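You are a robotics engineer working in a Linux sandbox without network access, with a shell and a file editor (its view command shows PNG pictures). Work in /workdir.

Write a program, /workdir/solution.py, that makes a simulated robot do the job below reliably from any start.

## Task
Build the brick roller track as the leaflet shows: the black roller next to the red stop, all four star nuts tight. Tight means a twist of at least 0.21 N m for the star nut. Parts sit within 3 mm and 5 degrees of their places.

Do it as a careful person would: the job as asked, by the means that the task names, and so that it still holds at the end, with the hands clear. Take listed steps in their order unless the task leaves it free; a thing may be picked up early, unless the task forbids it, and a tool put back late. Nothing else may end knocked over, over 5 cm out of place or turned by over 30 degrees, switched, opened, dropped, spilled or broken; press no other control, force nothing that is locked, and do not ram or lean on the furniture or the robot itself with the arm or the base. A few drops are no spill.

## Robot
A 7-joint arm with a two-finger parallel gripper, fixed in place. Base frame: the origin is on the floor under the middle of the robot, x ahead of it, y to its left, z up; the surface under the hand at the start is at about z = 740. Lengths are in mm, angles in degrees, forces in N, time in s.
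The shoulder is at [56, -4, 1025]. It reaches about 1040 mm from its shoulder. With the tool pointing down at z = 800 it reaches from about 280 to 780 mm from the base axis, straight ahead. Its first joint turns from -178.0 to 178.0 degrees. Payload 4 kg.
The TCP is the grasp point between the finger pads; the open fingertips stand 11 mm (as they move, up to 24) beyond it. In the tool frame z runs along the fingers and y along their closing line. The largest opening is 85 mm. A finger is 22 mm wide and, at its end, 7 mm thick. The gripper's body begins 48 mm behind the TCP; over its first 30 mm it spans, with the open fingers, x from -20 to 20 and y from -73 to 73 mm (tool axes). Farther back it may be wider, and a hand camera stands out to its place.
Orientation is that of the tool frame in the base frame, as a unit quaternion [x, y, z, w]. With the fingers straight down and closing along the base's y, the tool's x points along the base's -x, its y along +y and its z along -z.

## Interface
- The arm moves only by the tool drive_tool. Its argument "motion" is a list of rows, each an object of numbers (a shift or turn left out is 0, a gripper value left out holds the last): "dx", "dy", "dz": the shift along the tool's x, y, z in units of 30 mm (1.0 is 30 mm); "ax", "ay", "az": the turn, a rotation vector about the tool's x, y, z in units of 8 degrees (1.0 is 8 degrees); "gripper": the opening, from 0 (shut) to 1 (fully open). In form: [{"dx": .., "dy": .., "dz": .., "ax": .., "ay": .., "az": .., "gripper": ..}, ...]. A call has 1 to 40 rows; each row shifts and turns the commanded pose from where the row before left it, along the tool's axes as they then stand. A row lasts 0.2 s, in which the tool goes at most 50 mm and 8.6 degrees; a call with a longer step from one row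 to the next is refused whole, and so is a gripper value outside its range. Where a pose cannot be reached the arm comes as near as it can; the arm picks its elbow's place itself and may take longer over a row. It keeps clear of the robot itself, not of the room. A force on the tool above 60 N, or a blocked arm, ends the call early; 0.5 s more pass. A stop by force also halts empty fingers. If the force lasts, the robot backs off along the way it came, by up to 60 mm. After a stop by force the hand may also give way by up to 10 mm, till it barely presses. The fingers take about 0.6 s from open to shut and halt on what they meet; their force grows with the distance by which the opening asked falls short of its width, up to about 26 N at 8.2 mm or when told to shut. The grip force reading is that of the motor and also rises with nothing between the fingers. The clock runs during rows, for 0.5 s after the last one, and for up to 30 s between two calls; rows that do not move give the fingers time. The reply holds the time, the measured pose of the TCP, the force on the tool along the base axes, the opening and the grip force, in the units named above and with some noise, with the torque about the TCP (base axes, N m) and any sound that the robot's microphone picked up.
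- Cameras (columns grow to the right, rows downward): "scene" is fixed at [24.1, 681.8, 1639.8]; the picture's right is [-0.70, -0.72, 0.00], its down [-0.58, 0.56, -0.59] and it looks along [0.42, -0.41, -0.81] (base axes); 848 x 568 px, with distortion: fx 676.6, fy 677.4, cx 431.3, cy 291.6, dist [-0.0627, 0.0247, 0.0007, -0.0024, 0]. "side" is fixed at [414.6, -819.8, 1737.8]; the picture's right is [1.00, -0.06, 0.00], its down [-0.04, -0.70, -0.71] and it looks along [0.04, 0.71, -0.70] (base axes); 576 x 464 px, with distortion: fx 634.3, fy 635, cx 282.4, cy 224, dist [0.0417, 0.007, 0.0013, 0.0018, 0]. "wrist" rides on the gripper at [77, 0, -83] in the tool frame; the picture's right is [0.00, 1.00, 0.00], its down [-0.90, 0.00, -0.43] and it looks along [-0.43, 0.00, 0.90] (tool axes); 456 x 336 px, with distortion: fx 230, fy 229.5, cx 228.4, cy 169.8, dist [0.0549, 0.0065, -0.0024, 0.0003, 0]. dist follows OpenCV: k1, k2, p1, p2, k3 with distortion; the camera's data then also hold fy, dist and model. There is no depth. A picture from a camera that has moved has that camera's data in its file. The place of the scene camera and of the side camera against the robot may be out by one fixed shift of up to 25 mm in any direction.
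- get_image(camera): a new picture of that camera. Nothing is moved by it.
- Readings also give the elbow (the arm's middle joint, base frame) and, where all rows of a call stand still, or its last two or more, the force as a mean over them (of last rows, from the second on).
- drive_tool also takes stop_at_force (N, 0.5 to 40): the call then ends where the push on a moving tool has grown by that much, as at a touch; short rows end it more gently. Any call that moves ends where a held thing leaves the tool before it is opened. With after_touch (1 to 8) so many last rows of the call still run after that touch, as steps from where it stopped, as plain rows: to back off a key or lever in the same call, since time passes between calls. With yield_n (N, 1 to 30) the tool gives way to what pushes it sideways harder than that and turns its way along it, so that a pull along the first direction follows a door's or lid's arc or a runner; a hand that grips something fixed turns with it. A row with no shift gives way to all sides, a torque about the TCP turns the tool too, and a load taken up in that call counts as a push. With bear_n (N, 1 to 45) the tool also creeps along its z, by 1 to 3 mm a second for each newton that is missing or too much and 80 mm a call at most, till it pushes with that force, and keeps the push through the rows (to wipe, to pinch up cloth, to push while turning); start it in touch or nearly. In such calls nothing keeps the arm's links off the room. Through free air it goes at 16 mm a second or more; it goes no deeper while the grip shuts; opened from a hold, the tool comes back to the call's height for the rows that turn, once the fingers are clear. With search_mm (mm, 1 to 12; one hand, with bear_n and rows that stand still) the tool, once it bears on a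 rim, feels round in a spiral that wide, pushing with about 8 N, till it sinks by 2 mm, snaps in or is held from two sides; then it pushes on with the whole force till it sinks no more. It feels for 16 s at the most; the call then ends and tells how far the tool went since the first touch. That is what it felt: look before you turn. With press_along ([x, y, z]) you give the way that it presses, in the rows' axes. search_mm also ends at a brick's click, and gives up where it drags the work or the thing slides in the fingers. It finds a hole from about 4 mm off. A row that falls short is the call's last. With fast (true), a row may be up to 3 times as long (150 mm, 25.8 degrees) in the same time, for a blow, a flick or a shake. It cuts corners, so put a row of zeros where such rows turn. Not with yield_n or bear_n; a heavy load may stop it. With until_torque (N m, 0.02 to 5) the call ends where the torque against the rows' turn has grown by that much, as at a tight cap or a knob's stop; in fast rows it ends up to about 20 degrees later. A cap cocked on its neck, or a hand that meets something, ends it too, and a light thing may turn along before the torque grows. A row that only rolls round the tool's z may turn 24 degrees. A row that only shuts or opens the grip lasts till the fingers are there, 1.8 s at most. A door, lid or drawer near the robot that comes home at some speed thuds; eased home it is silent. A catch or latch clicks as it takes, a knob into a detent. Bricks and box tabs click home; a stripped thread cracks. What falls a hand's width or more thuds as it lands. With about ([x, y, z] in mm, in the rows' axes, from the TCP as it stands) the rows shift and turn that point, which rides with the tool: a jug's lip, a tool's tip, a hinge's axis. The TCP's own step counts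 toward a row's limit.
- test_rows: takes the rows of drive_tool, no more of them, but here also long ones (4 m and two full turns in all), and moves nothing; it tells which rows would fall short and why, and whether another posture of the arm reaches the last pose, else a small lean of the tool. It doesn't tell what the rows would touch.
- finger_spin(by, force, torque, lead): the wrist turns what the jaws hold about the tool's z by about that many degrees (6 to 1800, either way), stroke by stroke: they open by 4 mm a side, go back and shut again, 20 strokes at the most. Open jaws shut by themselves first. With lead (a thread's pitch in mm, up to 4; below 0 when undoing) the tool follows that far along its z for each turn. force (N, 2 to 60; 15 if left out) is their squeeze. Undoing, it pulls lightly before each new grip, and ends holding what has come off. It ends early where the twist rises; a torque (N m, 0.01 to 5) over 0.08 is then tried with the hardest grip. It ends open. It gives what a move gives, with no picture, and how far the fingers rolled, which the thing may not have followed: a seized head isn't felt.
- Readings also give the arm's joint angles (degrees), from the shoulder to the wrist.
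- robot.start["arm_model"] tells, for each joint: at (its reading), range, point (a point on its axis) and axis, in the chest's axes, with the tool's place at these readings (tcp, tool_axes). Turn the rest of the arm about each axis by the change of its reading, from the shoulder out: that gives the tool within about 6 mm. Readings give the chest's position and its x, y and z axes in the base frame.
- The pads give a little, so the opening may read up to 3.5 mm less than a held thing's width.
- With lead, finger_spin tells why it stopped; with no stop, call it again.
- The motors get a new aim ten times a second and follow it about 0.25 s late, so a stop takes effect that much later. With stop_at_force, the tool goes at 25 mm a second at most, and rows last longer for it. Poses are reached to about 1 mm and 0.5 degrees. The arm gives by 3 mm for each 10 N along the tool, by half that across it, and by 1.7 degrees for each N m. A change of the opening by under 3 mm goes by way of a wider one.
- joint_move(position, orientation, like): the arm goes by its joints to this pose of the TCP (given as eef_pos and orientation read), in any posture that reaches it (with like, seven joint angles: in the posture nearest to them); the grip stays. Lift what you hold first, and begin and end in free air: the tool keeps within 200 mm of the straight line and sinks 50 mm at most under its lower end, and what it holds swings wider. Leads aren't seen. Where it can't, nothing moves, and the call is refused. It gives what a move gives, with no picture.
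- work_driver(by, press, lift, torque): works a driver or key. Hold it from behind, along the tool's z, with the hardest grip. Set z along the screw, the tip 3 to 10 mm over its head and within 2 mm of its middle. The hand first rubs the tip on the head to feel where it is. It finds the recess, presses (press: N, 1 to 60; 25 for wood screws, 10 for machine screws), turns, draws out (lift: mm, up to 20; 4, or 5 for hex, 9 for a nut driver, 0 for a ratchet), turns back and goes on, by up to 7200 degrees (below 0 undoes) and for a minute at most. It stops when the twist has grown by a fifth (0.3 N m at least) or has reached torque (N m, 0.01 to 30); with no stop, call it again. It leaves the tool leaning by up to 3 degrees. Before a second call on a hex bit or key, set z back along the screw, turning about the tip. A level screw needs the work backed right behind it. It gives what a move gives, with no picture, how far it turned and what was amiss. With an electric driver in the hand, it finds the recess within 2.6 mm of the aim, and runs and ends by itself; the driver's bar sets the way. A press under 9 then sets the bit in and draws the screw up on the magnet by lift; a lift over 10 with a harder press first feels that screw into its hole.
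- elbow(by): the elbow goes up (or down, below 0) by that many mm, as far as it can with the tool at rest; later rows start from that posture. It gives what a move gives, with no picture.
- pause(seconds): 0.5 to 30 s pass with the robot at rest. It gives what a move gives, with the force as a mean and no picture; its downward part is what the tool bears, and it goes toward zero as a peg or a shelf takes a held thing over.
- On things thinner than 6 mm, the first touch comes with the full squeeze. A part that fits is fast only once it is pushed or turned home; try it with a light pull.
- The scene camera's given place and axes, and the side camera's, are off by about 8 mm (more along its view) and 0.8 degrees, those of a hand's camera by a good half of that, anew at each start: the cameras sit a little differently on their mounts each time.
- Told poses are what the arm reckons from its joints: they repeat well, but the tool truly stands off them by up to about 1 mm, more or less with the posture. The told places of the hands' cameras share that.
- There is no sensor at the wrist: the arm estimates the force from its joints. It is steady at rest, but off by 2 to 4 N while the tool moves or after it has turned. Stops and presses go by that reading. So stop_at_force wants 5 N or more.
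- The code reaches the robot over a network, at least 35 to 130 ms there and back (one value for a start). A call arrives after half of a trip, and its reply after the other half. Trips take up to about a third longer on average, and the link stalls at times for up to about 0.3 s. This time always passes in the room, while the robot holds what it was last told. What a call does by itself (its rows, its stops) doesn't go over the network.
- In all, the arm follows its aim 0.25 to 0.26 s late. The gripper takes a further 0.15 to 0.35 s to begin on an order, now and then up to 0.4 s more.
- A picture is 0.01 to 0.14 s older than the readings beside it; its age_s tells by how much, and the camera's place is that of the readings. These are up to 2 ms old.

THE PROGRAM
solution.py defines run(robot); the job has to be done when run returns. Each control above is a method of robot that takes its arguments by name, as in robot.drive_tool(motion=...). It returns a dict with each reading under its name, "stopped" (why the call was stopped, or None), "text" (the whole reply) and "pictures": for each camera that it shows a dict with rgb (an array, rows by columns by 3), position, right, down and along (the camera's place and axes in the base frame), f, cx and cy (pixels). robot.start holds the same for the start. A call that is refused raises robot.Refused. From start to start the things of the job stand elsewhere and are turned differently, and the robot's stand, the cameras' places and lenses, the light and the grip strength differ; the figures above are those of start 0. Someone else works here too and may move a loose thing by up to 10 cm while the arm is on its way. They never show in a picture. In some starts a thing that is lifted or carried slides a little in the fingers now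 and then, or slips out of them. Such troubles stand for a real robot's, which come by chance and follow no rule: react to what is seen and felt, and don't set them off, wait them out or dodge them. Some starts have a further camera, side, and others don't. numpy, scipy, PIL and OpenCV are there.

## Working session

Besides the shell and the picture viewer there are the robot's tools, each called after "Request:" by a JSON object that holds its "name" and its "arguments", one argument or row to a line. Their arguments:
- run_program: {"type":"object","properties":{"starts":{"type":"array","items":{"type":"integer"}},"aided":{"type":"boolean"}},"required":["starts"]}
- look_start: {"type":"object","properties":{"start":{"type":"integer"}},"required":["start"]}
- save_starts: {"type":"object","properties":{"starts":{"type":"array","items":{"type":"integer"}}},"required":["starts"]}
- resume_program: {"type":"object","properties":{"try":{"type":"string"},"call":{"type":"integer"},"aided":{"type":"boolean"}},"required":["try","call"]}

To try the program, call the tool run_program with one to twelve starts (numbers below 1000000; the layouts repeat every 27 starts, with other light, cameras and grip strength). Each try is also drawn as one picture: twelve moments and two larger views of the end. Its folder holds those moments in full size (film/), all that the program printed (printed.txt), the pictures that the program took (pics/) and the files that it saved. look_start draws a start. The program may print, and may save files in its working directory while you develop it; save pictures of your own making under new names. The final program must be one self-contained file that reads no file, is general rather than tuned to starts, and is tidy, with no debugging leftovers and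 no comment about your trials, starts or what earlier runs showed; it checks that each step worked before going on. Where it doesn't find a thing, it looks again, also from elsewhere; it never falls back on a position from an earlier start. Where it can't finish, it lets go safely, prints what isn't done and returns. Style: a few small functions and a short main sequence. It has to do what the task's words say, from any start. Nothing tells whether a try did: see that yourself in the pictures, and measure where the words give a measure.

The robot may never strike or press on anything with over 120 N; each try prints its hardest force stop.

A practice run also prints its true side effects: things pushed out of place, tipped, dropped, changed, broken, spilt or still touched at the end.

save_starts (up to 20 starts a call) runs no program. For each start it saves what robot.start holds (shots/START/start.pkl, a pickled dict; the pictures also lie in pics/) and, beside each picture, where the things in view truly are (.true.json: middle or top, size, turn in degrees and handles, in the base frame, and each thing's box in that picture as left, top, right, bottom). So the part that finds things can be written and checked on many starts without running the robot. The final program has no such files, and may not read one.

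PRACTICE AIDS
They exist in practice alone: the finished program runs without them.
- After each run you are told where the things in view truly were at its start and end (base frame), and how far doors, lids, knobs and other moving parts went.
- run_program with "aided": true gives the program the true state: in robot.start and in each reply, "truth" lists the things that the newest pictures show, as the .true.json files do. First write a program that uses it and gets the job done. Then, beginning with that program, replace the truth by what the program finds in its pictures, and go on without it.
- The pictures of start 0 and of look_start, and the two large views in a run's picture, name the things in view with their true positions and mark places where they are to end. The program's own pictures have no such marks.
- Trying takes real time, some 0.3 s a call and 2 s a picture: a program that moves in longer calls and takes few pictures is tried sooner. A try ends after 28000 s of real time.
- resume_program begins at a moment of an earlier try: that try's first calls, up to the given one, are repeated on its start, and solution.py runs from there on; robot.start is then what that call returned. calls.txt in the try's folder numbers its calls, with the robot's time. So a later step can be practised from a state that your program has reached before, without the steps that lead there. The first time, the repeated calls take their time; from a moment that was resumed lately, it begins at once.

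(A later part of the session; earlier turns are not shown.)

```bash
cd /workdir; ls; ls src dev; wc -l src/*.py dev/prog.py; cat dev/build.sh; cat solution.py; cat runs/012_start0/log.txt | tail -30
```

```text
data
dev
pics
runs
shots
solution.py
src
start0
dev:
__pycache__
a.png
arm0.py
b.png
ba1.npy
ba1.py
build.sh
data.py
geo.py
harness.py
lib0.py
m0.png
m1.png
m2.png
mont.py
o1.txt
o2.txt
prog.py
t1.py
t10.py
t2.py
t3.py
t4.py
t5.py
t6.py
t7.py
t8.py
t9.py

src:
p1_geometry.py
p2_vision.py
p3_arm.py
p4_plan.py
p5_work.py
  234 src/p1_geometry.py
  243 src/p2_vision.py
  105 src/p3_arm.py
  137 src/p4_plan.py
  228 src/p5_work.py
  947 dev/prog.py
 1894 total
cd /workdir; cat src/p*.py > dev/prog.py
import sys; sys.path.insert(0,'/workdir/dev')
import harness
def run(robot): harness.main(robot)
  #1 2 t1 [460.0, 2.0, 1100.2] F[0.8, -3.0, 0.5] T[0.34, 0.13, -0.18] w85.2 j[-47, 44, -100, 82, 44, 103, 135]  
  #2 joint_move t8 [449.4, 0.0, 1080.0] F[-0.2, -2.5, 0.9] T[0.67, -0.01, -0.22] w85.2 j[-11, 4, -11, 97, 1, 69, -1]  
  #3 1 t9 [449.5, -0.1, 1080.0] F[-0.5, -2.7, 0.6] T[0.73, -0.08, -0.26] w85.2 j[-11, 4, -11, 97, 1, 69, -1]  
  #4 6 t11 [440.4, -177.7, 1079.5] F[-0.4, -1.0, 2.9] T[0.51, -0.06, -0.19] w85.2 j[-24, 8, 2, 92, 0, 70, 0]  
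  #6 7 t13 [479.3, 22.2, 1079.9] F[-1.2, -1.8, 2.9] T[0.43, -0.18, -0.1] w85.2 j[-7, 8, -12, 92, 2, 69, -2]  
  #8 7 t15 [420.9, 216.9, 1080.1] F[-1.3, -2.3, 0.0] T[0.66, -0.38, -0.17] w85.2 j[10, 9, -24, 92, 4, 70, -4]  
  #10 7 t17 [275.6, 359.9, 1079.8] F[-0.7, -1.9, 0.9] T[0.53, -0.06, -0.12] w85.2 j[28, 10, -37, 92, 8, 70, -7]  
  #12 7 t19 [341.6, 529.7, 1080.6] F[0.6, -3.7, -1.2] T[0.96, -0.05, 0.13] w85.2 j[36, 19, -34, 93, 23, 34, -19]  
  #14 7 t22 [492.2, 416.5, 1080.1] F[0.2, -0.5, 0.2] T[0.36, -0.12, -0.1] w85.2 j[23, 18, -28, 93, 19, 34, -15]  
  #16 8 t24 [623.8, 204.4, 1079.8] F[1.0, -3.5, -0.6] T[0.86, 0.02, 0.21] w85.2 j[4, 17, -20, 94, 13, 33, -10]  
  #18 8 t26 [659.0, -20.7, 1080.3] F[-0.1, -0.4, 0.4] T[0.42, -0.09, -0.04] w85.2 j[-13, 16, -15, 94, 9, 32, -8]  
  #20 8 t28 [607.4, -244.0, 1080.2] F[0.4, -2.3, -1.0] T[0.58, 0.22, 0.04] w85.2 j[-29, 16, -6, 94, 4, 33, -3]  
TROUBLE in travel no clear way for the hand
Traceback (most recent call last):
  File "/workdir/dev/harness.py", line 69, in main
    try: (f or prog.run)(spy)
         ~~~~~~~~~~~~~~~^^^^^
  File "/workdir/dev/prog.py", line 945, in run
    bench = explore(arm)
  File "/workdir/dev/prog.py", line 801, in explore
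    travel(arm, bench, bed.pose @ hand_at(at, yaw, tilt))
    ~~~~~~^^^^^^^^^^^^^^^^^^^^^^^^^^^^^^^^^^^^^^^^^^^^^^^
  File "/workdir/dev/harness.py", line 33, in g
    try: r=f(*a,**k)
           ~^^^^^^^^
  File "/workdir/dev/prog.py", line 642, in travel
    raise Trouble("no clear way for the hand")
prog.Trouble: no clear way for the hand
```

```bash
cd /workdir; cat src/p1_geometry.py src/p2_vision.py
```

```text
"""Builds the brick roller track with the wrist camera alone.

Poses are 4 x 4 matrices in the base frame, in mm and degrees. A part's frame lies in its
middle, with x along its length and z up as it sits in the finished track.
"""
from collections import namedtuple
from dataclasses import dataclass
from functools import lru_cache
from itertools import product

import cv2
import numpy as np
from numpy.linalg import inv, norm
from scipy.spatial.transform import Rotation

TABLE = 740.0


class Trouble(Exception):
    """A step did not work."""


# ------------------------------------------------------------------ poses and solids

def frame(at=(0, 0, 0), turn=(0, 0, 0)):
    pose = np.eye(4)
    pose[:3, :3] = Rotation.from_rotvec(turn, degrees=True).as_matrix()
    pose[:3, 3] = at
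    return pose


def twist(pose):
    """The shift and the rotation vector of a pose, as six numbers."""
    return np.r_[pose[:3, 3], Rotation.from_matrix(pose[:3, :3]).as_rotvec(degrees=True)]


def apply(pose, points):
    return np.asarray(points, float) @ pose[:3, :3].T + pose[:3, 3]


def raised(pose, height):
    return frame((0, 0, height)) @ pose


def apart(a, b):
    return norm(a[:3, 3] - b[:3, 3])


def unit(vectors):
    return vectors / (norm(vectors, axis=-1, keepdims=True) + 1e-9)


def polar(radius, angle):
    return np.stack([radius * np.cos(np.radians(angle)), radius * np.sin(np.radians(angle))], -1)


Solid = namedtuple("Solid", "pose half radius")  # a box whose edges along z may be rounded


def box(at, size, radius=0, turn=(0, 0, 0)):
    return Solid(frame(at, turn), np.array(size) / 2, radius)


def moved(pose, solids):
    return [s._replace(pose=pose @ s.pose) for s in solids]


def corners(solid):
    return apply(solid.pose, np.array(list(product((-1, 1), repeat=3))) * solid.half)


def distance(solid, points):
    """How far the points are outside the solid; below zero inside it."""
    q = np.abs((points - solid.pose[:3, 3]) @ solid.pose[:3, :3]) - solid.half
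    u, v = q[..., 0] + solid.radius, q[..., 1] + solid.radius
    flat = np.hypot(np.maximum(u, 0), np.maximum(v, 0)) + np.minimum(np.maximum(u, v), 0)
    return np.maximum(flat - solid.radius, q[..., 2])


def skin(solids, step):
    """Points spread over the surfaces of the solids."""
    cloud = []
    for s in solids:
        axes = [np.linspace(-h, h, int(2 * h / step) + 2) for h in s.half]
        p = np.stack(np.meshgrid(*axes), -1).reshape(-1, 3)
        p = p[(np.abs(p) > s.half - 1e-6).any(1)]
        core = np.clip(p[:, :2], s.radius - s.half[:2], s.half[:2] - s.radius)
        out = p[:, :2] - core
        p[:, :2] = core + unit(out) * np.minimum(norm(out, axis=1, keepdims=True), s.radius)
        cloud.append(apply(s.pose, p))
    return np.vstack(cloud)


def clearance(solids, points):
    """The least distance of the points from the solids, up to 30 mm."""
    low, high = points.min(0) - 30, points.max(0) + 30
    least = 30.0
    for s in solids:
        span = np.abs(s.pose[:3, :3]) @ s.half
        if (s.pose[:3, 3] + span > low).all() and (s.pose[:3, 3] - span < high).all():
            least = min(least, distance(s, points).min())
    return least


# ------------------------------------------------------------------ the parts

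def prism_edges(polygon, height, pose=np.eye(4), step=5):
    """Points on a prism's edges, each with the edge's direction and its two faces' normals."""
    a = np.c_[polygon, np.zeros(len(polygon))]
    along = np.roll(a, -1, 0) - a
    up = np.array([0, 0, 1.0])
    out = unit(np.cross(along, up))
    edges = []
    for i in range(len(a)):
        for k in shares(norm(along[i]), step):
            edges += [(a[i] + k * along[i] + side * height / 2 * up, unit(along[i]), out[i], side * up)
                      for side in (1, -1)]
        edges += [(a[i] + (k - 0.5) * height * up, up, out[i], out[i - 1]) for k in shares(height, step)]
    edges = np.array(edges) @ pose[:3, :3].T
    edges[:, 0] += pose[:3, 3]
    return edges


def shares(length, step):
    count = max(1, round(length / step))
    return (np.arange(count) + 0.5) / count


def ring_edges(centres, radius, light_inside=False):
    """Points on circles that lie in level faces, with direction, bright side and face normal."""
    edges = []
    for centre, angle in product(centres, range(0, 360, 15)):
        out = np.r_[polar(1, angle), 0]
        edges.append((centre + radius * out, np.cross((0, 0, 1), out),
                      -out if light_inside else out, (0, 0, np.sign(centre[2]))))
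    return np.array(edges).reshape(-1, 4, 3)


def rectangle(length, width):
    return np.array([(1, -1), (1, 1), (-1, 1), (-1, -1)]) * (length / 2, width / 2)


def circle(radius):
    return polar(radius, np.arange(0, 360, 15))


def hole_pair(offset, height, radius):
    return ring_edges(list(product((offset, -offset), (0,), (height / 2, -height / 2))), radius)


@dataclass(eq=False)
class Kind:
    name: str
    count: int
    size: tuple
    colour: str
    outline: np.ndarray
    rings: np.ndarray
    solids: list


def plain_kind(name, count, size, colour, rings):
    return Kind(name, count, size, colour, prism_edges(rectangle(*size[:2]), size[2]), rings,
                [box((0, 0, 0), size)])


SLOTS = (104, 52, 0, -52, -104)
STUDS = [(135, -62), (-135, 62), (-135, -62), (135, 62)]
STUD_TOP = 103
PIN_LINE = 142
NO_RINGS = ring_edges([], 0)

BED = plain_kind("track bed", 1, (330, 150, 6), "grey", NO_RINGS)
BED.solids += [box((x, y, STUD_TOP / 2 - 3), (8, 8, STUD_TOP), 4) for x, y in STUDS]
BED.solids += [box((PIN_LINE, y, 11), (6, 6, 28), 3) for y in (26, -26)]
KEEPER = plain_kind("keeper bar", 2, (300, 16, 10), "grey", hole_pair(135, 10, 4.5))
RAIL = plain_kind("guide rail", 2, (300, 18, 14), "yellow", hole_pair(135, 14, 4.5))
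STOP = plain_kind("end stop", 1, (84, 16, 70), "red", hole_pair(26, 70, 3.5))
PLATE = plain_kind("side plate", 2, (300, 16, 40), "blue", hole_pair(135, 40, 4.5))
NOTCH = [(6.5, 20), (4.5, 16), (4.5, 6), (-4.5, 6), (-4.5, 16), (-6.5, 20)]
PLATE.outline = prism_edges([(150, -20), (150, 20), *[(s + x, z) for s in SLOTS for x, z in NOTCH],
                             (-150, 20), (-150, -20)], 16, frame(turn=(90, 0, 0)))
ROLLER = Kind("roller", 5, (100, 32, 32), "grey", prism_edges(circle(16), 100, frame(turn=(0, 90, 0))),
              NO_RINGS, [box((0, 0, 0), (32, 32, 100), 16, (0, 90, 0)),
                         box((0, 0, 0), (8, 8, 134), 4, (0, 90, 0))])
FACES = [(0, 0, 10), (0, 0, -10)]
SPACER = Kind("spacer", 4, (18, 18, 20), "white", prism_edges(circle(9), 20),
              np.vstack([ring_edges(FACES, 4.4), ring_edges(FACES, 9, True)]),
              [box((0, 0, 0), (18, 18, 20), 9)])
LOBES = np.arange(0, 360, 10)
NUT = Kind("star nut", 4, (32, 29, 15), "grey",
           prism_edges(polar(14.25 + 1.75 * np.cos(np.radians(6 * LOBES)), LOBES), 15),
           ring_edges([(0, 0, 7.5), (0, 0, -7.5)], 4.5), [box((0, 0, 0), (32, 32, 15), 16)])
KINDS = (PLATE, RAIL, STOP, KEEPER, ROLLER, SPACER, NUT)


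@dataclass(eq=False)
class Thing:
    kind: Kind
    pose: np.ndarray
    black: bool = False

    @property
    def solids(self):
        return moved(self.pose, self.kind.solids)


# ------------------------------------------------------------------ the hand's shape

OPEN = 85
MOUNT = frame((76.9, 0, -83.1), (0, -25.47, 0)) @ frame(turn=(0, 0, 90))
BODY = [box((0, 0, -101), (80, 80, 78), 40), box((0, 0, -250), (94, 94, 220), 47),
        box((65, 0, -165), (42, 92, 42)), box((85, 0, -96), (40, 30, 40)), box((-47, 0, -102), (26, 36, 36))]


def fingertip(opening):
    """How far the fingertips stand beyond the TCP."""
    return np.sqrt(57 ** 2 - (opening / 2 - 6) ** 2) - 33


def fingers(opening):
    tip, gap = fingertip(opening), opening / 2
    links = 62 + opening / 7
    spans = [(11, gap, gap + 8, tip - 15, tip), (11, gap, gap + 14, tip - 38, tip - 15),
             (14, gap, gap + 32, tip - 58, tip - 38), (20, gap, (gap + 36 + links) / 2, -50, tip - 58),
             (20, 0, links, -95, -50)]
    return [box((0, side * (y0 + y1) / 2, (z0 + z1) / 2), (2 * x, y1 - y0, z1 - z0))
            for (x, y0, y1, z0, z1), side in product(spans, (1, -1))]


@lru_cache(None)
def hand_points(opening):
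    return np.vstack([skin(fingers(opening), 5), skin(BODY, 12)])


# ------------------------------------------------------------------ pictures

def log_colour(rgb):
    """The logarithms of red to green and of blue to green."""
    log = np.log(rgb.astype(np.float32) + 6)
    return log[..., ::2] - log[..., 1:2]


def ramp(values, low, high):
    return np.clip((values - low) / (high - low), 0, 1).astype(np.float32)


def told_camera(picture):
    pose = frame(picture["position"])
    pose[:3, :3] = Rotation.from_matrix(np.transpose([picture[k] for k in ("right", "down", "along")])).as_matrix()
    return pose


class Camera:
    """What is known of the wrist camera: its true seat on the hand and the wood's colour in it."""

    def __init__(self, start):
        told = told_camera(start["pictures"]["wrist"]) @ inv(MOUNT)
        self.shift = frame(start["eef_pos"] - told[:3, 3])
        self.mount = MOUNT
        self.wood = None

    def learn_wood(self, views):
        """Takes the wood's colour from the warmer half of what lies on the table's level ahead."""
        ahead = np.dstack([*np.meshgrid(np.linspace(480, 780, 40), np.linspace(-250, 650, 90)), np.full((90, 40), TABLE)])
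        colours = np.vstack([sample(log_colour(v.rgb), v.pixels(ahead))[sample(v.unhidden(), v.pixels(ahead)) > 0.9]
                             for v in views])
        warmth = colours[:, 0] - colours[:, 1]
        self.wood = np.median(colours[warmth > np.percentile(warmth, 40)], 0)


class View:
    """A wrist picture with the hand's pose."""

    def __init__(self, camera, picture, opening):
        self.camera, self.picture, self.rgb = camera, picture, picture["rgb"]
        self.hand = camera.shift @ told_camera(picture) @ inv(MOUNT)
        self.fingers = [s._replace(half=s.half + 1.5) for s in moved(self.hand, fingers(opening))]
        self.maps = {}

    @property
    def pose(self):
        return self.hand @ self.camera.mount

    def pixels(self, points):
        q, lens = apply(inv(self.pose), points), self.picture
        x, y = (np.clip(q[..., i] / np.maximum(q[..., 2], 1), -3, 3) for i in (0, 1))
        k1, k2, p1, p2, _ = lens["dist"]
        r2 = x * x + y * y
        scale = 1 + k1 * r2 + k2 * r2 * r2
        return np.stack([lens["f"] * (x * scale + 2 * p1 * x * y + p2 * (r2 + 2 * x * x)) + lens["cx"],
                         lens["fy"] * (y * scale + 2 * p2 * x * y + p1 * (r2 + 2 * y * y)) + lens["cy"]], -1)

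    def colour(self, name):
        """How much each pixel is of that colour, from 0 to 1; "light" is plain brightness."""
        if not self.maps:
            tint = log_colour(self.rgb) - self.camera.wood
            wooden = tint[norm(tint, axis=-1) < 0.1]
            red, blue = np.moveaxis(tint - (np.median(wooden, 0) if len(wooden) > 5000 else 0), -1, 0)
            cool = 3 * blue - 1.9 * red
            green = np.ascontiguousarray(self.rgb[..., 1])
            light = np.float32((green + 6.0) / (cv2.medianBlur(green, 71) + 6.0))
            grey = np.minimum(ramp(cool, 0.1, 0.85), ramp(cool, 1.8, 1.25))
            self.maps = dict(blue=ramp(cool, 1.0, 2.0), yellow=ramp(cool, -0.4, -1.4), red=ramp(red, 0.12, 0.42),
                             grey=grey, white=ramp(light, 0.9, 1.6) * ramp(grey, 0, 0.4),
                             wood=ramp(np.hypot(red, blue), 0.16, 0.06), light=light)
        return self.maps[name]

    def unhidden(self, solids=()):
        """A mask of the pixels that neither the fingers nor these solids cover."""
        mask = np.zeros(self.rgb.shape[:2], np.float32)
        mask[2:-2, 2:-2] = 1
        for solid in [*self.fingers, *solids]:
            hull = cv2.convexHull(self.pixels(corners(solid)).round().astype(np.int32))
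            cv2.fillConvexPoly(mask, hull, 0)
        return cv2.erode(mask, np.ones((3, 3)))


def sample(image, pixels):
    pixels = pixels.astype(np.float32)
    return cv2.remap(image, pixels[..., 0], pixels[..., 1], cv2.INTER_LINEAR)


# ------------------------------------------------------------------ fitting a part to pictures

def edges_in_sight(view, thing):
    """For the outline and the rings: points, directions, the way their map falls, and that map."""
    eye = apply(inv(thing.pose), view.pose[:3, 3])
    points, along, first, second = thing.kind.outline.transpose(1, 0, 2)
    rim = ((eye - points) * first).sum(1) * ((eye - points) * second).sum(1) < 0
    yield points[rim], along[rim], (first + second)[rim], thing.kind.colour
    points, along, bright, face = thing.kind.rings.transpose(1, 0, 2)
    facing = (unit(eye - points) * face).sum(1) > 0.35
    yield points[facing], along[facing], -bright[facing], "light"


def find_edges(view, thing, mask, reach):
    """Rows of: model point, pixels per mm across the edge, offset of the edge seen, on the outline."""
    rows = [np.zeros((0, 8))]
    for points, along, falling, colour in edges_in_sight(view, thing):
        if not len(points):
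            continue
        points = apply(thing.pose, points)
        pixels = view.pixels(points)
        slope = np.stack([view.pixels(points + step) - pixels for step in np.eye(3) / 10], -1) * 10
        tangent, outward = (np.einsum("nij,nj->ni", slope, v @ thing.pose[:3, :3].T) for v in (along, falling))
        across = unit(tangent[:, ::-1] * (1, -1))
        across *= np.sign((across * outward).sum(1, keepdims=True))
        steps = np.arange(-reach - 1.5, reach + 1.6, 0.5)
        line = pixels[:, None] + steps[:, None] * across[:, None]
        profile = sum(sample(view.colour(colour), line + k * unit(tangent)[:, None]) for k in (-1, 0, 1)) / 3
        fall = np.maximum(profile[:, :-4] - profile[:, 4:], 0)
        steps = steps[2:-2]
        peak = steps[np.argmax(fall * np.exp(-0.5 * (steps / reach) ** 2), 1)]
        weight = fall ** 2 * (np.abs(steps - peak[:, None]) < 1.6)
        offset = (weight * steps).sum(1) / (weight.sum(1) + 1e-9)
        offset[(weight.max(1) < 0.15 ** 2) | (np.abs(peak) > reach)] = np.nan
        seen = sample(mask, line)[:, len(steps) // 2 - 1:len(steps) // 2 + 6].min(1) > 0.9
        rows.append(np.c_[points, np.einsum("ni,nij->nj", across, slope), offset,
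                          np.full(len(points), colour != "light")][seen])
    return np.vstack(rows)


def motion_slopes(edges, pivot):
    """How the edges' pixels move with small shifts and turns about the pivot's axes."""
    slope, arm = edges[:, 3:6] @ pivot[:3, :3], apply(inv(pivot), edges[:, :3])
    return np.c_[slope, np.radians(np.cross(arm, slope))]


LEVEL = (20, 20, 0, 0, 0, 10)
FREE = (20, 20, 20, 20, 20, 20)


def fit(views, thing, slack=LEVEL, reaches=(6, 4, 3, 2, 2), others=(), axes=np.eye(4), calibrate=False):
    """Moves the thing, as far as its slack along these axes lets it, onto its edges in the views.

    With calibrate the camera's seat is corrected too. Returns the share of edges that agree.
    """
    masks = [view.unhidden(others) for view in views]
    slack = np.r_[slack, np.array([5, 5, 5, 1, 1, 1]) * calibrate, 0.5]
    total = np.zeros(13)
    for reach in reaches:
        pivot = axes.copy()
        pivot[:3, 3] = thing.pose[:3, 3]
        found = [find_edges(view, thing, mask, reach) for view, mask in zip(views, masks)]
        slopes = np.vstack([np.c_[motion_slopes(e, pivot), -motion_slopes(e, view.pose), e[:, 7]]
                            for e, view in zip(found, views)])
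        offsets = np.vstack(found)[:, 6]
        hit = ~np.isnan(offsets)
        if hit.sum() < 10:
            return 0.0
        slopes, offsets, step = slopes[hit] * slack, offsets[hit], np.zeros(13)
        for tolerance in np.geomspace(reach, reach / 4, 8):
            weighted = slopes.T / (1 + ((offsets - slopes @ step) / tolerance) ** 2) ** 2
            step = np.linalg.solve(weighted @ slopes + np.eye(13), weighted @ offsets - total)
        total[:12] += step[:12]
        change = step * slack
        thing.pose = pivot @ frame(change[:3], change[3:6]) @ inv(pivot) @ thing.pose
        views[0].camera.mount = views[0].camera.mount @ frame(change[6:9], change[9:12])
    return float((np.abs(offsets - slopes @ step) < 1).sum() / len(hit))


# ------------------------------------------------------------------ searching the table

CELL = 2.0
GRID = np.stack(np.meshgrid(np.arange(150, 1150, CELL), np.arange(-700, 1100, CELL), indexing="ij"), -1)


def mosaic(views, colour, height, others=()):
    """A top-down map of a colour at this height above the table."""
    points = np.dstack([GRID, np.full(GRID.shape[:2], TABLE + height)])
    total, weights = 0, 1e-6
    for view in views:
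        pixels = view.pixels(points)
        weight = sample(view.unhidden(others), pixels) * unit(view.pose[:3, 3] - points)[..., 2] ** 8
        total, weights = total + weight * sample(view.colour(colour), pixels), weights + weight
    return (total / weights).astype(np.float32)


def template(length, width, yaw):
    """Plus over a part's footprint and minus over a band around it."""
    reach = int(np.hypot(length, width) / 2 / CELL) + 8
    cells = np.arange(-reach, reach + 1) * CELL
    points = np.stack(np.meshgrid(cells, cells, [0], indexing="ij"), -1)[:, :, 0]
    outside = distance(box((0, 0, 0), (length, width, 999), width / 2 * (length < 40), (0, 0, yaw)), points)
    inner, band = outside < -1, (outside > 4) & (outside < 13)
    return (inner / inner.sum() - band / band.sum()).astype(np.float32)


def candidates(views, kind, allowed=True):
    """Poses on the table where the views show something like this kind, the likeliest first."""
    length, width, height = kind.size
    image = mosaic(views, kind.colour, height - 2 if kind is SPACER else height / 2 + 3 * (kind is ROLLER))
    yaws = np.arange(0, 180, 450 / length) if length > 40 else [0]
    score, turn = np.full(image.shape, -1, np.float32), np.zeros(image.shape)
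    for yaw in yaws:
        response = cv2.filter2D(image, -1, template(length, width, yaw))
        turn[response > score] = yaw
        score = np.maximum(score, response)
    score *= allowed
    for _ in range(40):
        cell = np.unravel_index(score.argmax(), score.shape)
        if score[cell] < 0.25:
            return
        pose = frame((*GRID[cell], TABLE + height / 2), (0, 0, turn[cell]))
        yield float(score[cell]), Thing(kind, pose)
        around = Solid(pose, np.array([length * 0.6 + 8, width * 0.6 + 8, 999]), 0)
        score[distance(around, np.dstack([GRID, GRID[..., 0] * 0 + TABLE])) < 0] = -1


def run_of(flags, start):
    """The first and last index of the run of true flags around the start, bridging small gaps."""
    flags = cv2.morphologyEx(flags.astype(np.uint8)[None], cv2.MORPH_CLOSE, np.ones((1, 15)))[0]
    gaps = np.r_[-1, np.flatnonzero(flags == 0), len(flags)]
    return gaps[gaps < start].max() + 1, gaps[gaps > start].min() - 1


def find_room(views, bed):
    """The table's top, and as solids the wall behind it and the leaflet that stands behind the bed."""
    wood = mosaic(views, "wood", 0)
    xs, ys = GRID[:, 0, 0], GRID[0, :, 1]
    x, y = bed.pose[:2, 3]
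    row, column = np.searchsorted(xs, x), np.searchsorted(ys, y)
    beside = (np.abs(ys - y) > 300) & (np.abs(ys - y) < 520)
    front, back = xs[list(run_of(np.percentile(wood[:, beside], 65, axis=1) > 0.5, row))]
    share = np.percentile(wood[(xs > front + 10) & (xs < back - 10)], 75, axis=0)
    right, left = ys[list(run_of((share > 0.5) | (np.abs(ys - y) < 400), column))]
    rear = corners(bed.solids[0])[:, 0].max()
    behind = np.median(wood[:, np.abs(ys - y) < 120], 1)
    foot = xs[(xs > rear + 4) & (behind < 0.4)].min()
    paper = wood[np.searchsorted(xs, foot + 8)] < 0.4
    first, last = ys[list(run_of(paper & (np.abs(ys - y) < 400), column))]
    leaflet = frame((foot, (first + last) / 2, TABLE), (0, 16, 0))
    top = box(((front + back) / 2, (right + left) / 2, TABLE - 25), (back - front, left - right, 50))
    wall = box((back + 50, y, 1300), (100, 3000, 1200))
    return top, [wall, *moved(leaflet, [box((15, 0, 150), (30, last - first, 310))])]
```

```bash
cd /workdir; cat src/p3_arm.py src/p4_plan.py
```

```text
# ------------------------------------------------------------------ the arm

SHOULDER = np.array([60.0, 0, 1025])
UPPER_ARM, FOREARM, HAND_LENGTH = 421, 314, 309.5
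UP = np.array([0, 0, 1.0])


def hand_at(at, yaw, tilt=0):
    """Fingers down; at yaw 0 the camera is on the -x side, and a positive tilt raises it."""
    return frame(at, (0, 0, yaw)) @ frame(turn=(0, 180 + tilt, 0))


def bearing(point):
    return np.degrees(np.arctan2(point[1] - SHOULDER[1], point[0] - SHOULDER[0]))


def wrist_of(hand):
    return hand[:3, 3] - HAND_LENGTH * hand[:3, 2]


def heading(hand):
    """The yaw of the closing line, counted so that turning to it never crosses the wrist's stop."""
    outward = bearing(wrist_of(hand))
    return outward + (np.degrees(np.arctan2(-hand[0, 1], hand[1, 1])) - outward) % 360 - 360


def in_reach(hand, margin=0):
    """Whether the arm gets there with its elbow up and its wrist joints in range."""
    line = wrist_of(hand) - SHOULDER
    span = norm(line)
    if not 290 + margin < span < 729 - margin or norm(line[:2]) < 150:
        return False
    line /= span
    along = (span ** 2 + UPPER_ARM ** 2 - FOREARM ** 2) / (2 * span)
    forearm = unit((span - along) * line - np.sqrt(UPPER_ARM ** 2 - along ** 2) * unit(UP - line[2] * line))
    bend = np.degrees(np.arccos(forearm @ hand[:3, 2]))
    roll = heading(hand) + 180 - bearing(wrist_of(hand))
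    return bend < 114 - margin and abs(roll) < 165 - 2 * margin


def path(start, goal, step=45, long_way=False):
    """Poses a row apart along the straight line; long_way turns the way the wrist's stop allows."""
    spin = heading(goal) - heading(start) if long_way else 0
    rest = twist(inv(frame(turn=(0, 0, spin)) @ start) @ goal)[3:]
    count = int(max(apart(start, goal) / step, (abs(spin) + norm(rest)) / 8)) + 1
    poses = []
    for k in np.arange(1, count + 1) / count:
        poses.append(frame(turn=(0, 0, spin * k)) @ start @ frame(turn=rest * k))
        poses[-1][:3, 3] = start[:3, 3] * (1 - k) + goal[:3, 3] * k
    return poses


class Arm:
    """Moves by absolute poses, each reckoned from where the tool was last measured."""

    def __init__(self, robot):
        self.robot, self.reading = robot, robot.start
        self.camera = Camera(robot.start)

    @property
    def pose(self):
        return frame(self.reading["eef_pos"], Rotation.from_quat(self.reading["orientation"]).as_rotvec(degrees=True))

    @property
    def width(self):
        return self.reading["width"]

    def follow(self, poses, opening=None, rest=0, **options):
        """Drives through the poses; false if the arm was stopped on the way."""
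        steps = [twist(inv(a) @ b) / (30, 30, 30, 8, 8, 8) for a, b in zip([self.pose, *poses], poses)]
        rows = [dict(zip(("dx", "dy", "dz", "ax", "ay", "az"), step.tolist())) for step in steps]
        rows += [{"dx": 0.0} for _ in range(rest)]
        if opening is not None:
            rows[0]["gripper"] = opening / OPEN
        for first in range(0, len(rows), 40):
            self.reading = self.robot.drive_tool(motion=rows[first:first + 40], **options)
            if self.reading["stopped"]:
                return False
        return True

    def go(self, goal, step=45, **options):
        return self.follow(path(self.pose, goal, step), **options)

    def settle(self, goal):
        """Goes to a pose nearby and takes out what the joints' friction leaves over."""
        for _ in range(4):
            error = twist(inv(goal) @ self.pose)
            if norm(error[:3]) < 0.45 and norm(error[3:]) < 0.25:
                return
            self.go(goal, rest=2)

    def grip(self, opening):
        self.follow([], opening, rest=1)

    def look(self):
        return View(self.camera, self.robot.get_image(camera="wrist")["pictures"]["wrist"], min(self.width, OPEN))

    def raise_elbow(self, goal):
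        """Goes to the goal by the joints, into the posture with the elbow up."""
        outward = bearing(wrist_of(goal))
        self.reading = self.robot.joint_move(
            position=goal[:3, 3].tolist(), orientation=Rotation.from_matrix(goal[:3, :3]).as_quat().tolist(),
            like=[float(a) for a in (outward, 15, 0, 90, 0, 70, heading(goal) + 180 - outward)])


# ------------------------------------------------------------------ the bench and ways across it

class Bench:
    """All that is known to stand on the table."""

    def __init__(self, bed, top, room):
        self.bed, self.top, self.room = bed, top, room
        self.loose = []
        self.seated = []  # parts in their places, with poses in the bed's frame

    def built(self):
        return [solid for part in self.seated for solid in moved(self.bed.pose, part.solids)]

    def parts(self, without=None):
        return [solid for thing in self.loose if thing is not without for solid in thing.solids] + self.built()

    def obstacles(self, without=None):
        return [self.top, *self.room, *self.bed.solids, *self.parts(without)]


def hand_clearance(hand, opening, solids):
    return clearance(solids, apply(hand, hand_points(round(opening))))


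def drawn_in(hand):
    """The pose moved level toward the robot, to where the hand can turn freely."""
    out = (wrist_of(hand) - SHOULDER) * (1, 1, 0)
    return frame(-unit(out) * max(0, norm(out) - 380)) @ hand


def route(start, goal, solids, points):
    """The lowest way up, across and down on which these points of hand and load stay clear."""
    room = min(12, *(clearance(solids, apply(pose, points)) - 1 for pose in (start, goal)))
    for lift, inward in product((0, 25, 50, 80, 120, 170, 230), (False, True)):
        level = max(start[2, 3], goal[2, 3]) + lift
        first, last = (raised(pose, level - pose[2, 3]) for pose in (start, goal))
        stops = [first, drawn_in(first), drawn_in(last), last] if inward else [first, last]
        if inward:
            middle = path(stops[1], stops[2], long_way=True)
            middle = middle[len(middle) // 2]
            out = (wrist_of(middle) - SHOULDER) * (1, 1, 0)
            stops.insert(2, frame(unit(out) * 380 - out) @ middle)
        across = [pose for a, b in zip(stops, stops[1:]) for pose in path(a, b, long_way=True)]
        poses = path(start, first) + across + path(last, goal)
        if all(in_reach(pose) for pose in across) and all(
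                clearance(solids, apply(pose, points)) > room
                for a, b in zip([first, *across], across) for pose in path(a, b, 20)):
            return [b for a, b in zip([start, *poses], poses) if not np.allclose(a, b)] or [goal]
    return None


def travel(arm, bench, goal, opening=None, load=None):
    """Takes the hand, and the thing in it, to the goal by a clear way."""
    points = hand_points(round(min(OPEN, max(arm.width, opening or 0))))
    if load:
        points = np.vstack([points, apply(inv(arm.pose), skin(load.solids, 8))])
    poses = route(arm.pose, goal, bench.obstacles(load), points)
    if poses is None:
        raise Trouble("no clear way for the hand")
    if not arm.follow(poses, opening, rest=2):
        raise Trouble(arm.reading["stopped"])


# ------------------------------------------------------------------ choosing a grasp

Grasp = namedtuple("Grasp", "cost hand width swing")  # the hand's pose in the part's frame
QUARTER_TURNS = Rotation.create_group("O").as_matrix()
PLAY = 12  # how much wider than a part the fingers open


def turned(rotation):
    pose = np.eye(4)
    pose[:3, :3] = rotation
    return pose


def grip_frames(thing, up):
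    """Frames in the part with z toward "up" and y along a possible closing line, with its size in them."""
    kind = thing.kind
    if kind in (SPACER, NUT) and abs(up[2]) > 0.7:
        flip = frame(turn=(0 if up[2] > 0 else 180, 0, 0))
        return [(flip @ frame(turn=(0, 0, yaw)), kind.size) for yaw in range(0, 360, 60 if kind is NUT else 20)]
    best = max(rotation[:, 2] @ up for rotation in QUARTER_TURNS)
    frames = [(turned(r), np.abs(r.T @ kind.size)) for r in QUARTER_TURNS if r[:, 2] @ up > best - 1e-6]
    return [(pose, size) for pose, size in frames if size[1] < OPEN - PLAY]


def grasps(thing, ups, tilts, swings=(0,)):
    """Grasps with the pads low on the part's sides; a swing is a turn that closing gives the part."""
    liked = 35 if thing.kind.size[0] == 300 else 10  # tilted, the camera sees a bar's hole
    found = []
    for up in ups:
        for (pose, (length, width, height)), tilt, swing in product(grip_frames(thing, up), tilts, swings):
            sin, cos = np.sin(np.radians(tilt)), np.cos(np.radians(tilt))
            for shift, depth in product((0, 8, -8, 16, -16, 24), (min(height - 2, 24), min(height - 2, 24) - 4)):
                if abs(shift) <= length / 2 and depth > 6:
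                    centre = (-shift, 0, height / 2 - depth + 10 * cos + 11 * abs(sin))
                    hand = pose @ hand_at(centre, 0, tilt) @ frame((0, 0, 10 - fingertip(width)))
                    cost = abs(tilt - liked) + abs(shift) * (0.5 if length > 40 else 8) + 3 * abs(swing) - 3 * depth
                    found.append(Grasp(cost, hand, width, swing))
    return sorted(found, key=lambda grasp: grasp.cost)


def hand_for(thing, grasp):
    """The hand's pose and opening for taking the thing where it lies."""
    swung = frame(turn=(0, 0, grasp.swing)) @ thing.pose
    swung[:3, 3] = thing.pose[:3, 3]
    return swung @ grasp.hand, grasp.width + PLAY + abs(grasp.swing)


def hand_fits(hand, opening, solids, lift, room):
    """Whether the hand can come straight down to this pose from that height."""
    return (hand[2, 2] < -0.4 and in_reach(hand, 4) and in_reach(raised(hand, lift), 2)
            and all(hand_clearance(raised(hand, h), opening, solids) > room for h in (0, 12, lift / 2, lift)))


def plan(bench, thing, options, goals, lift):
    """The best of these grasps with which the thing can be taken and put at one of the goals."""
    others = bench.obstacles(thing)
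    for room in (1.5, 0.2):
        for grasp in options:
            hand, opening = hand_for(thing, grasp)
            if not in_reach(hand, 4):
                continue
            goal = next((g for g in goals if hand_fits(g @ grasp.hand, grasp.width + 8, others, lift, room)), None)
            if goal is not None and hand_fits(hand, opening, others + thing.solids * (not grasp.swing), LOOK, room):
                return grasp, goal
    return None


def alike(kind, pose):
    """The poses in which a part of this kind sits just as in the given one."""
    spins = range(0, 360, 20 if kind is SPACER else 15 if kind is NUT else 180)
    rolls = (0, 10, -10, 20, -20, 30, -30) if kind is ROLLER else (0,) if kind is PLATE else (0, 180)
    return [pose @ frame(turn=(0, 0, spin)) @ frame(turn=(roll, 0, 0)) for roll in rolls for spin in spins]
```

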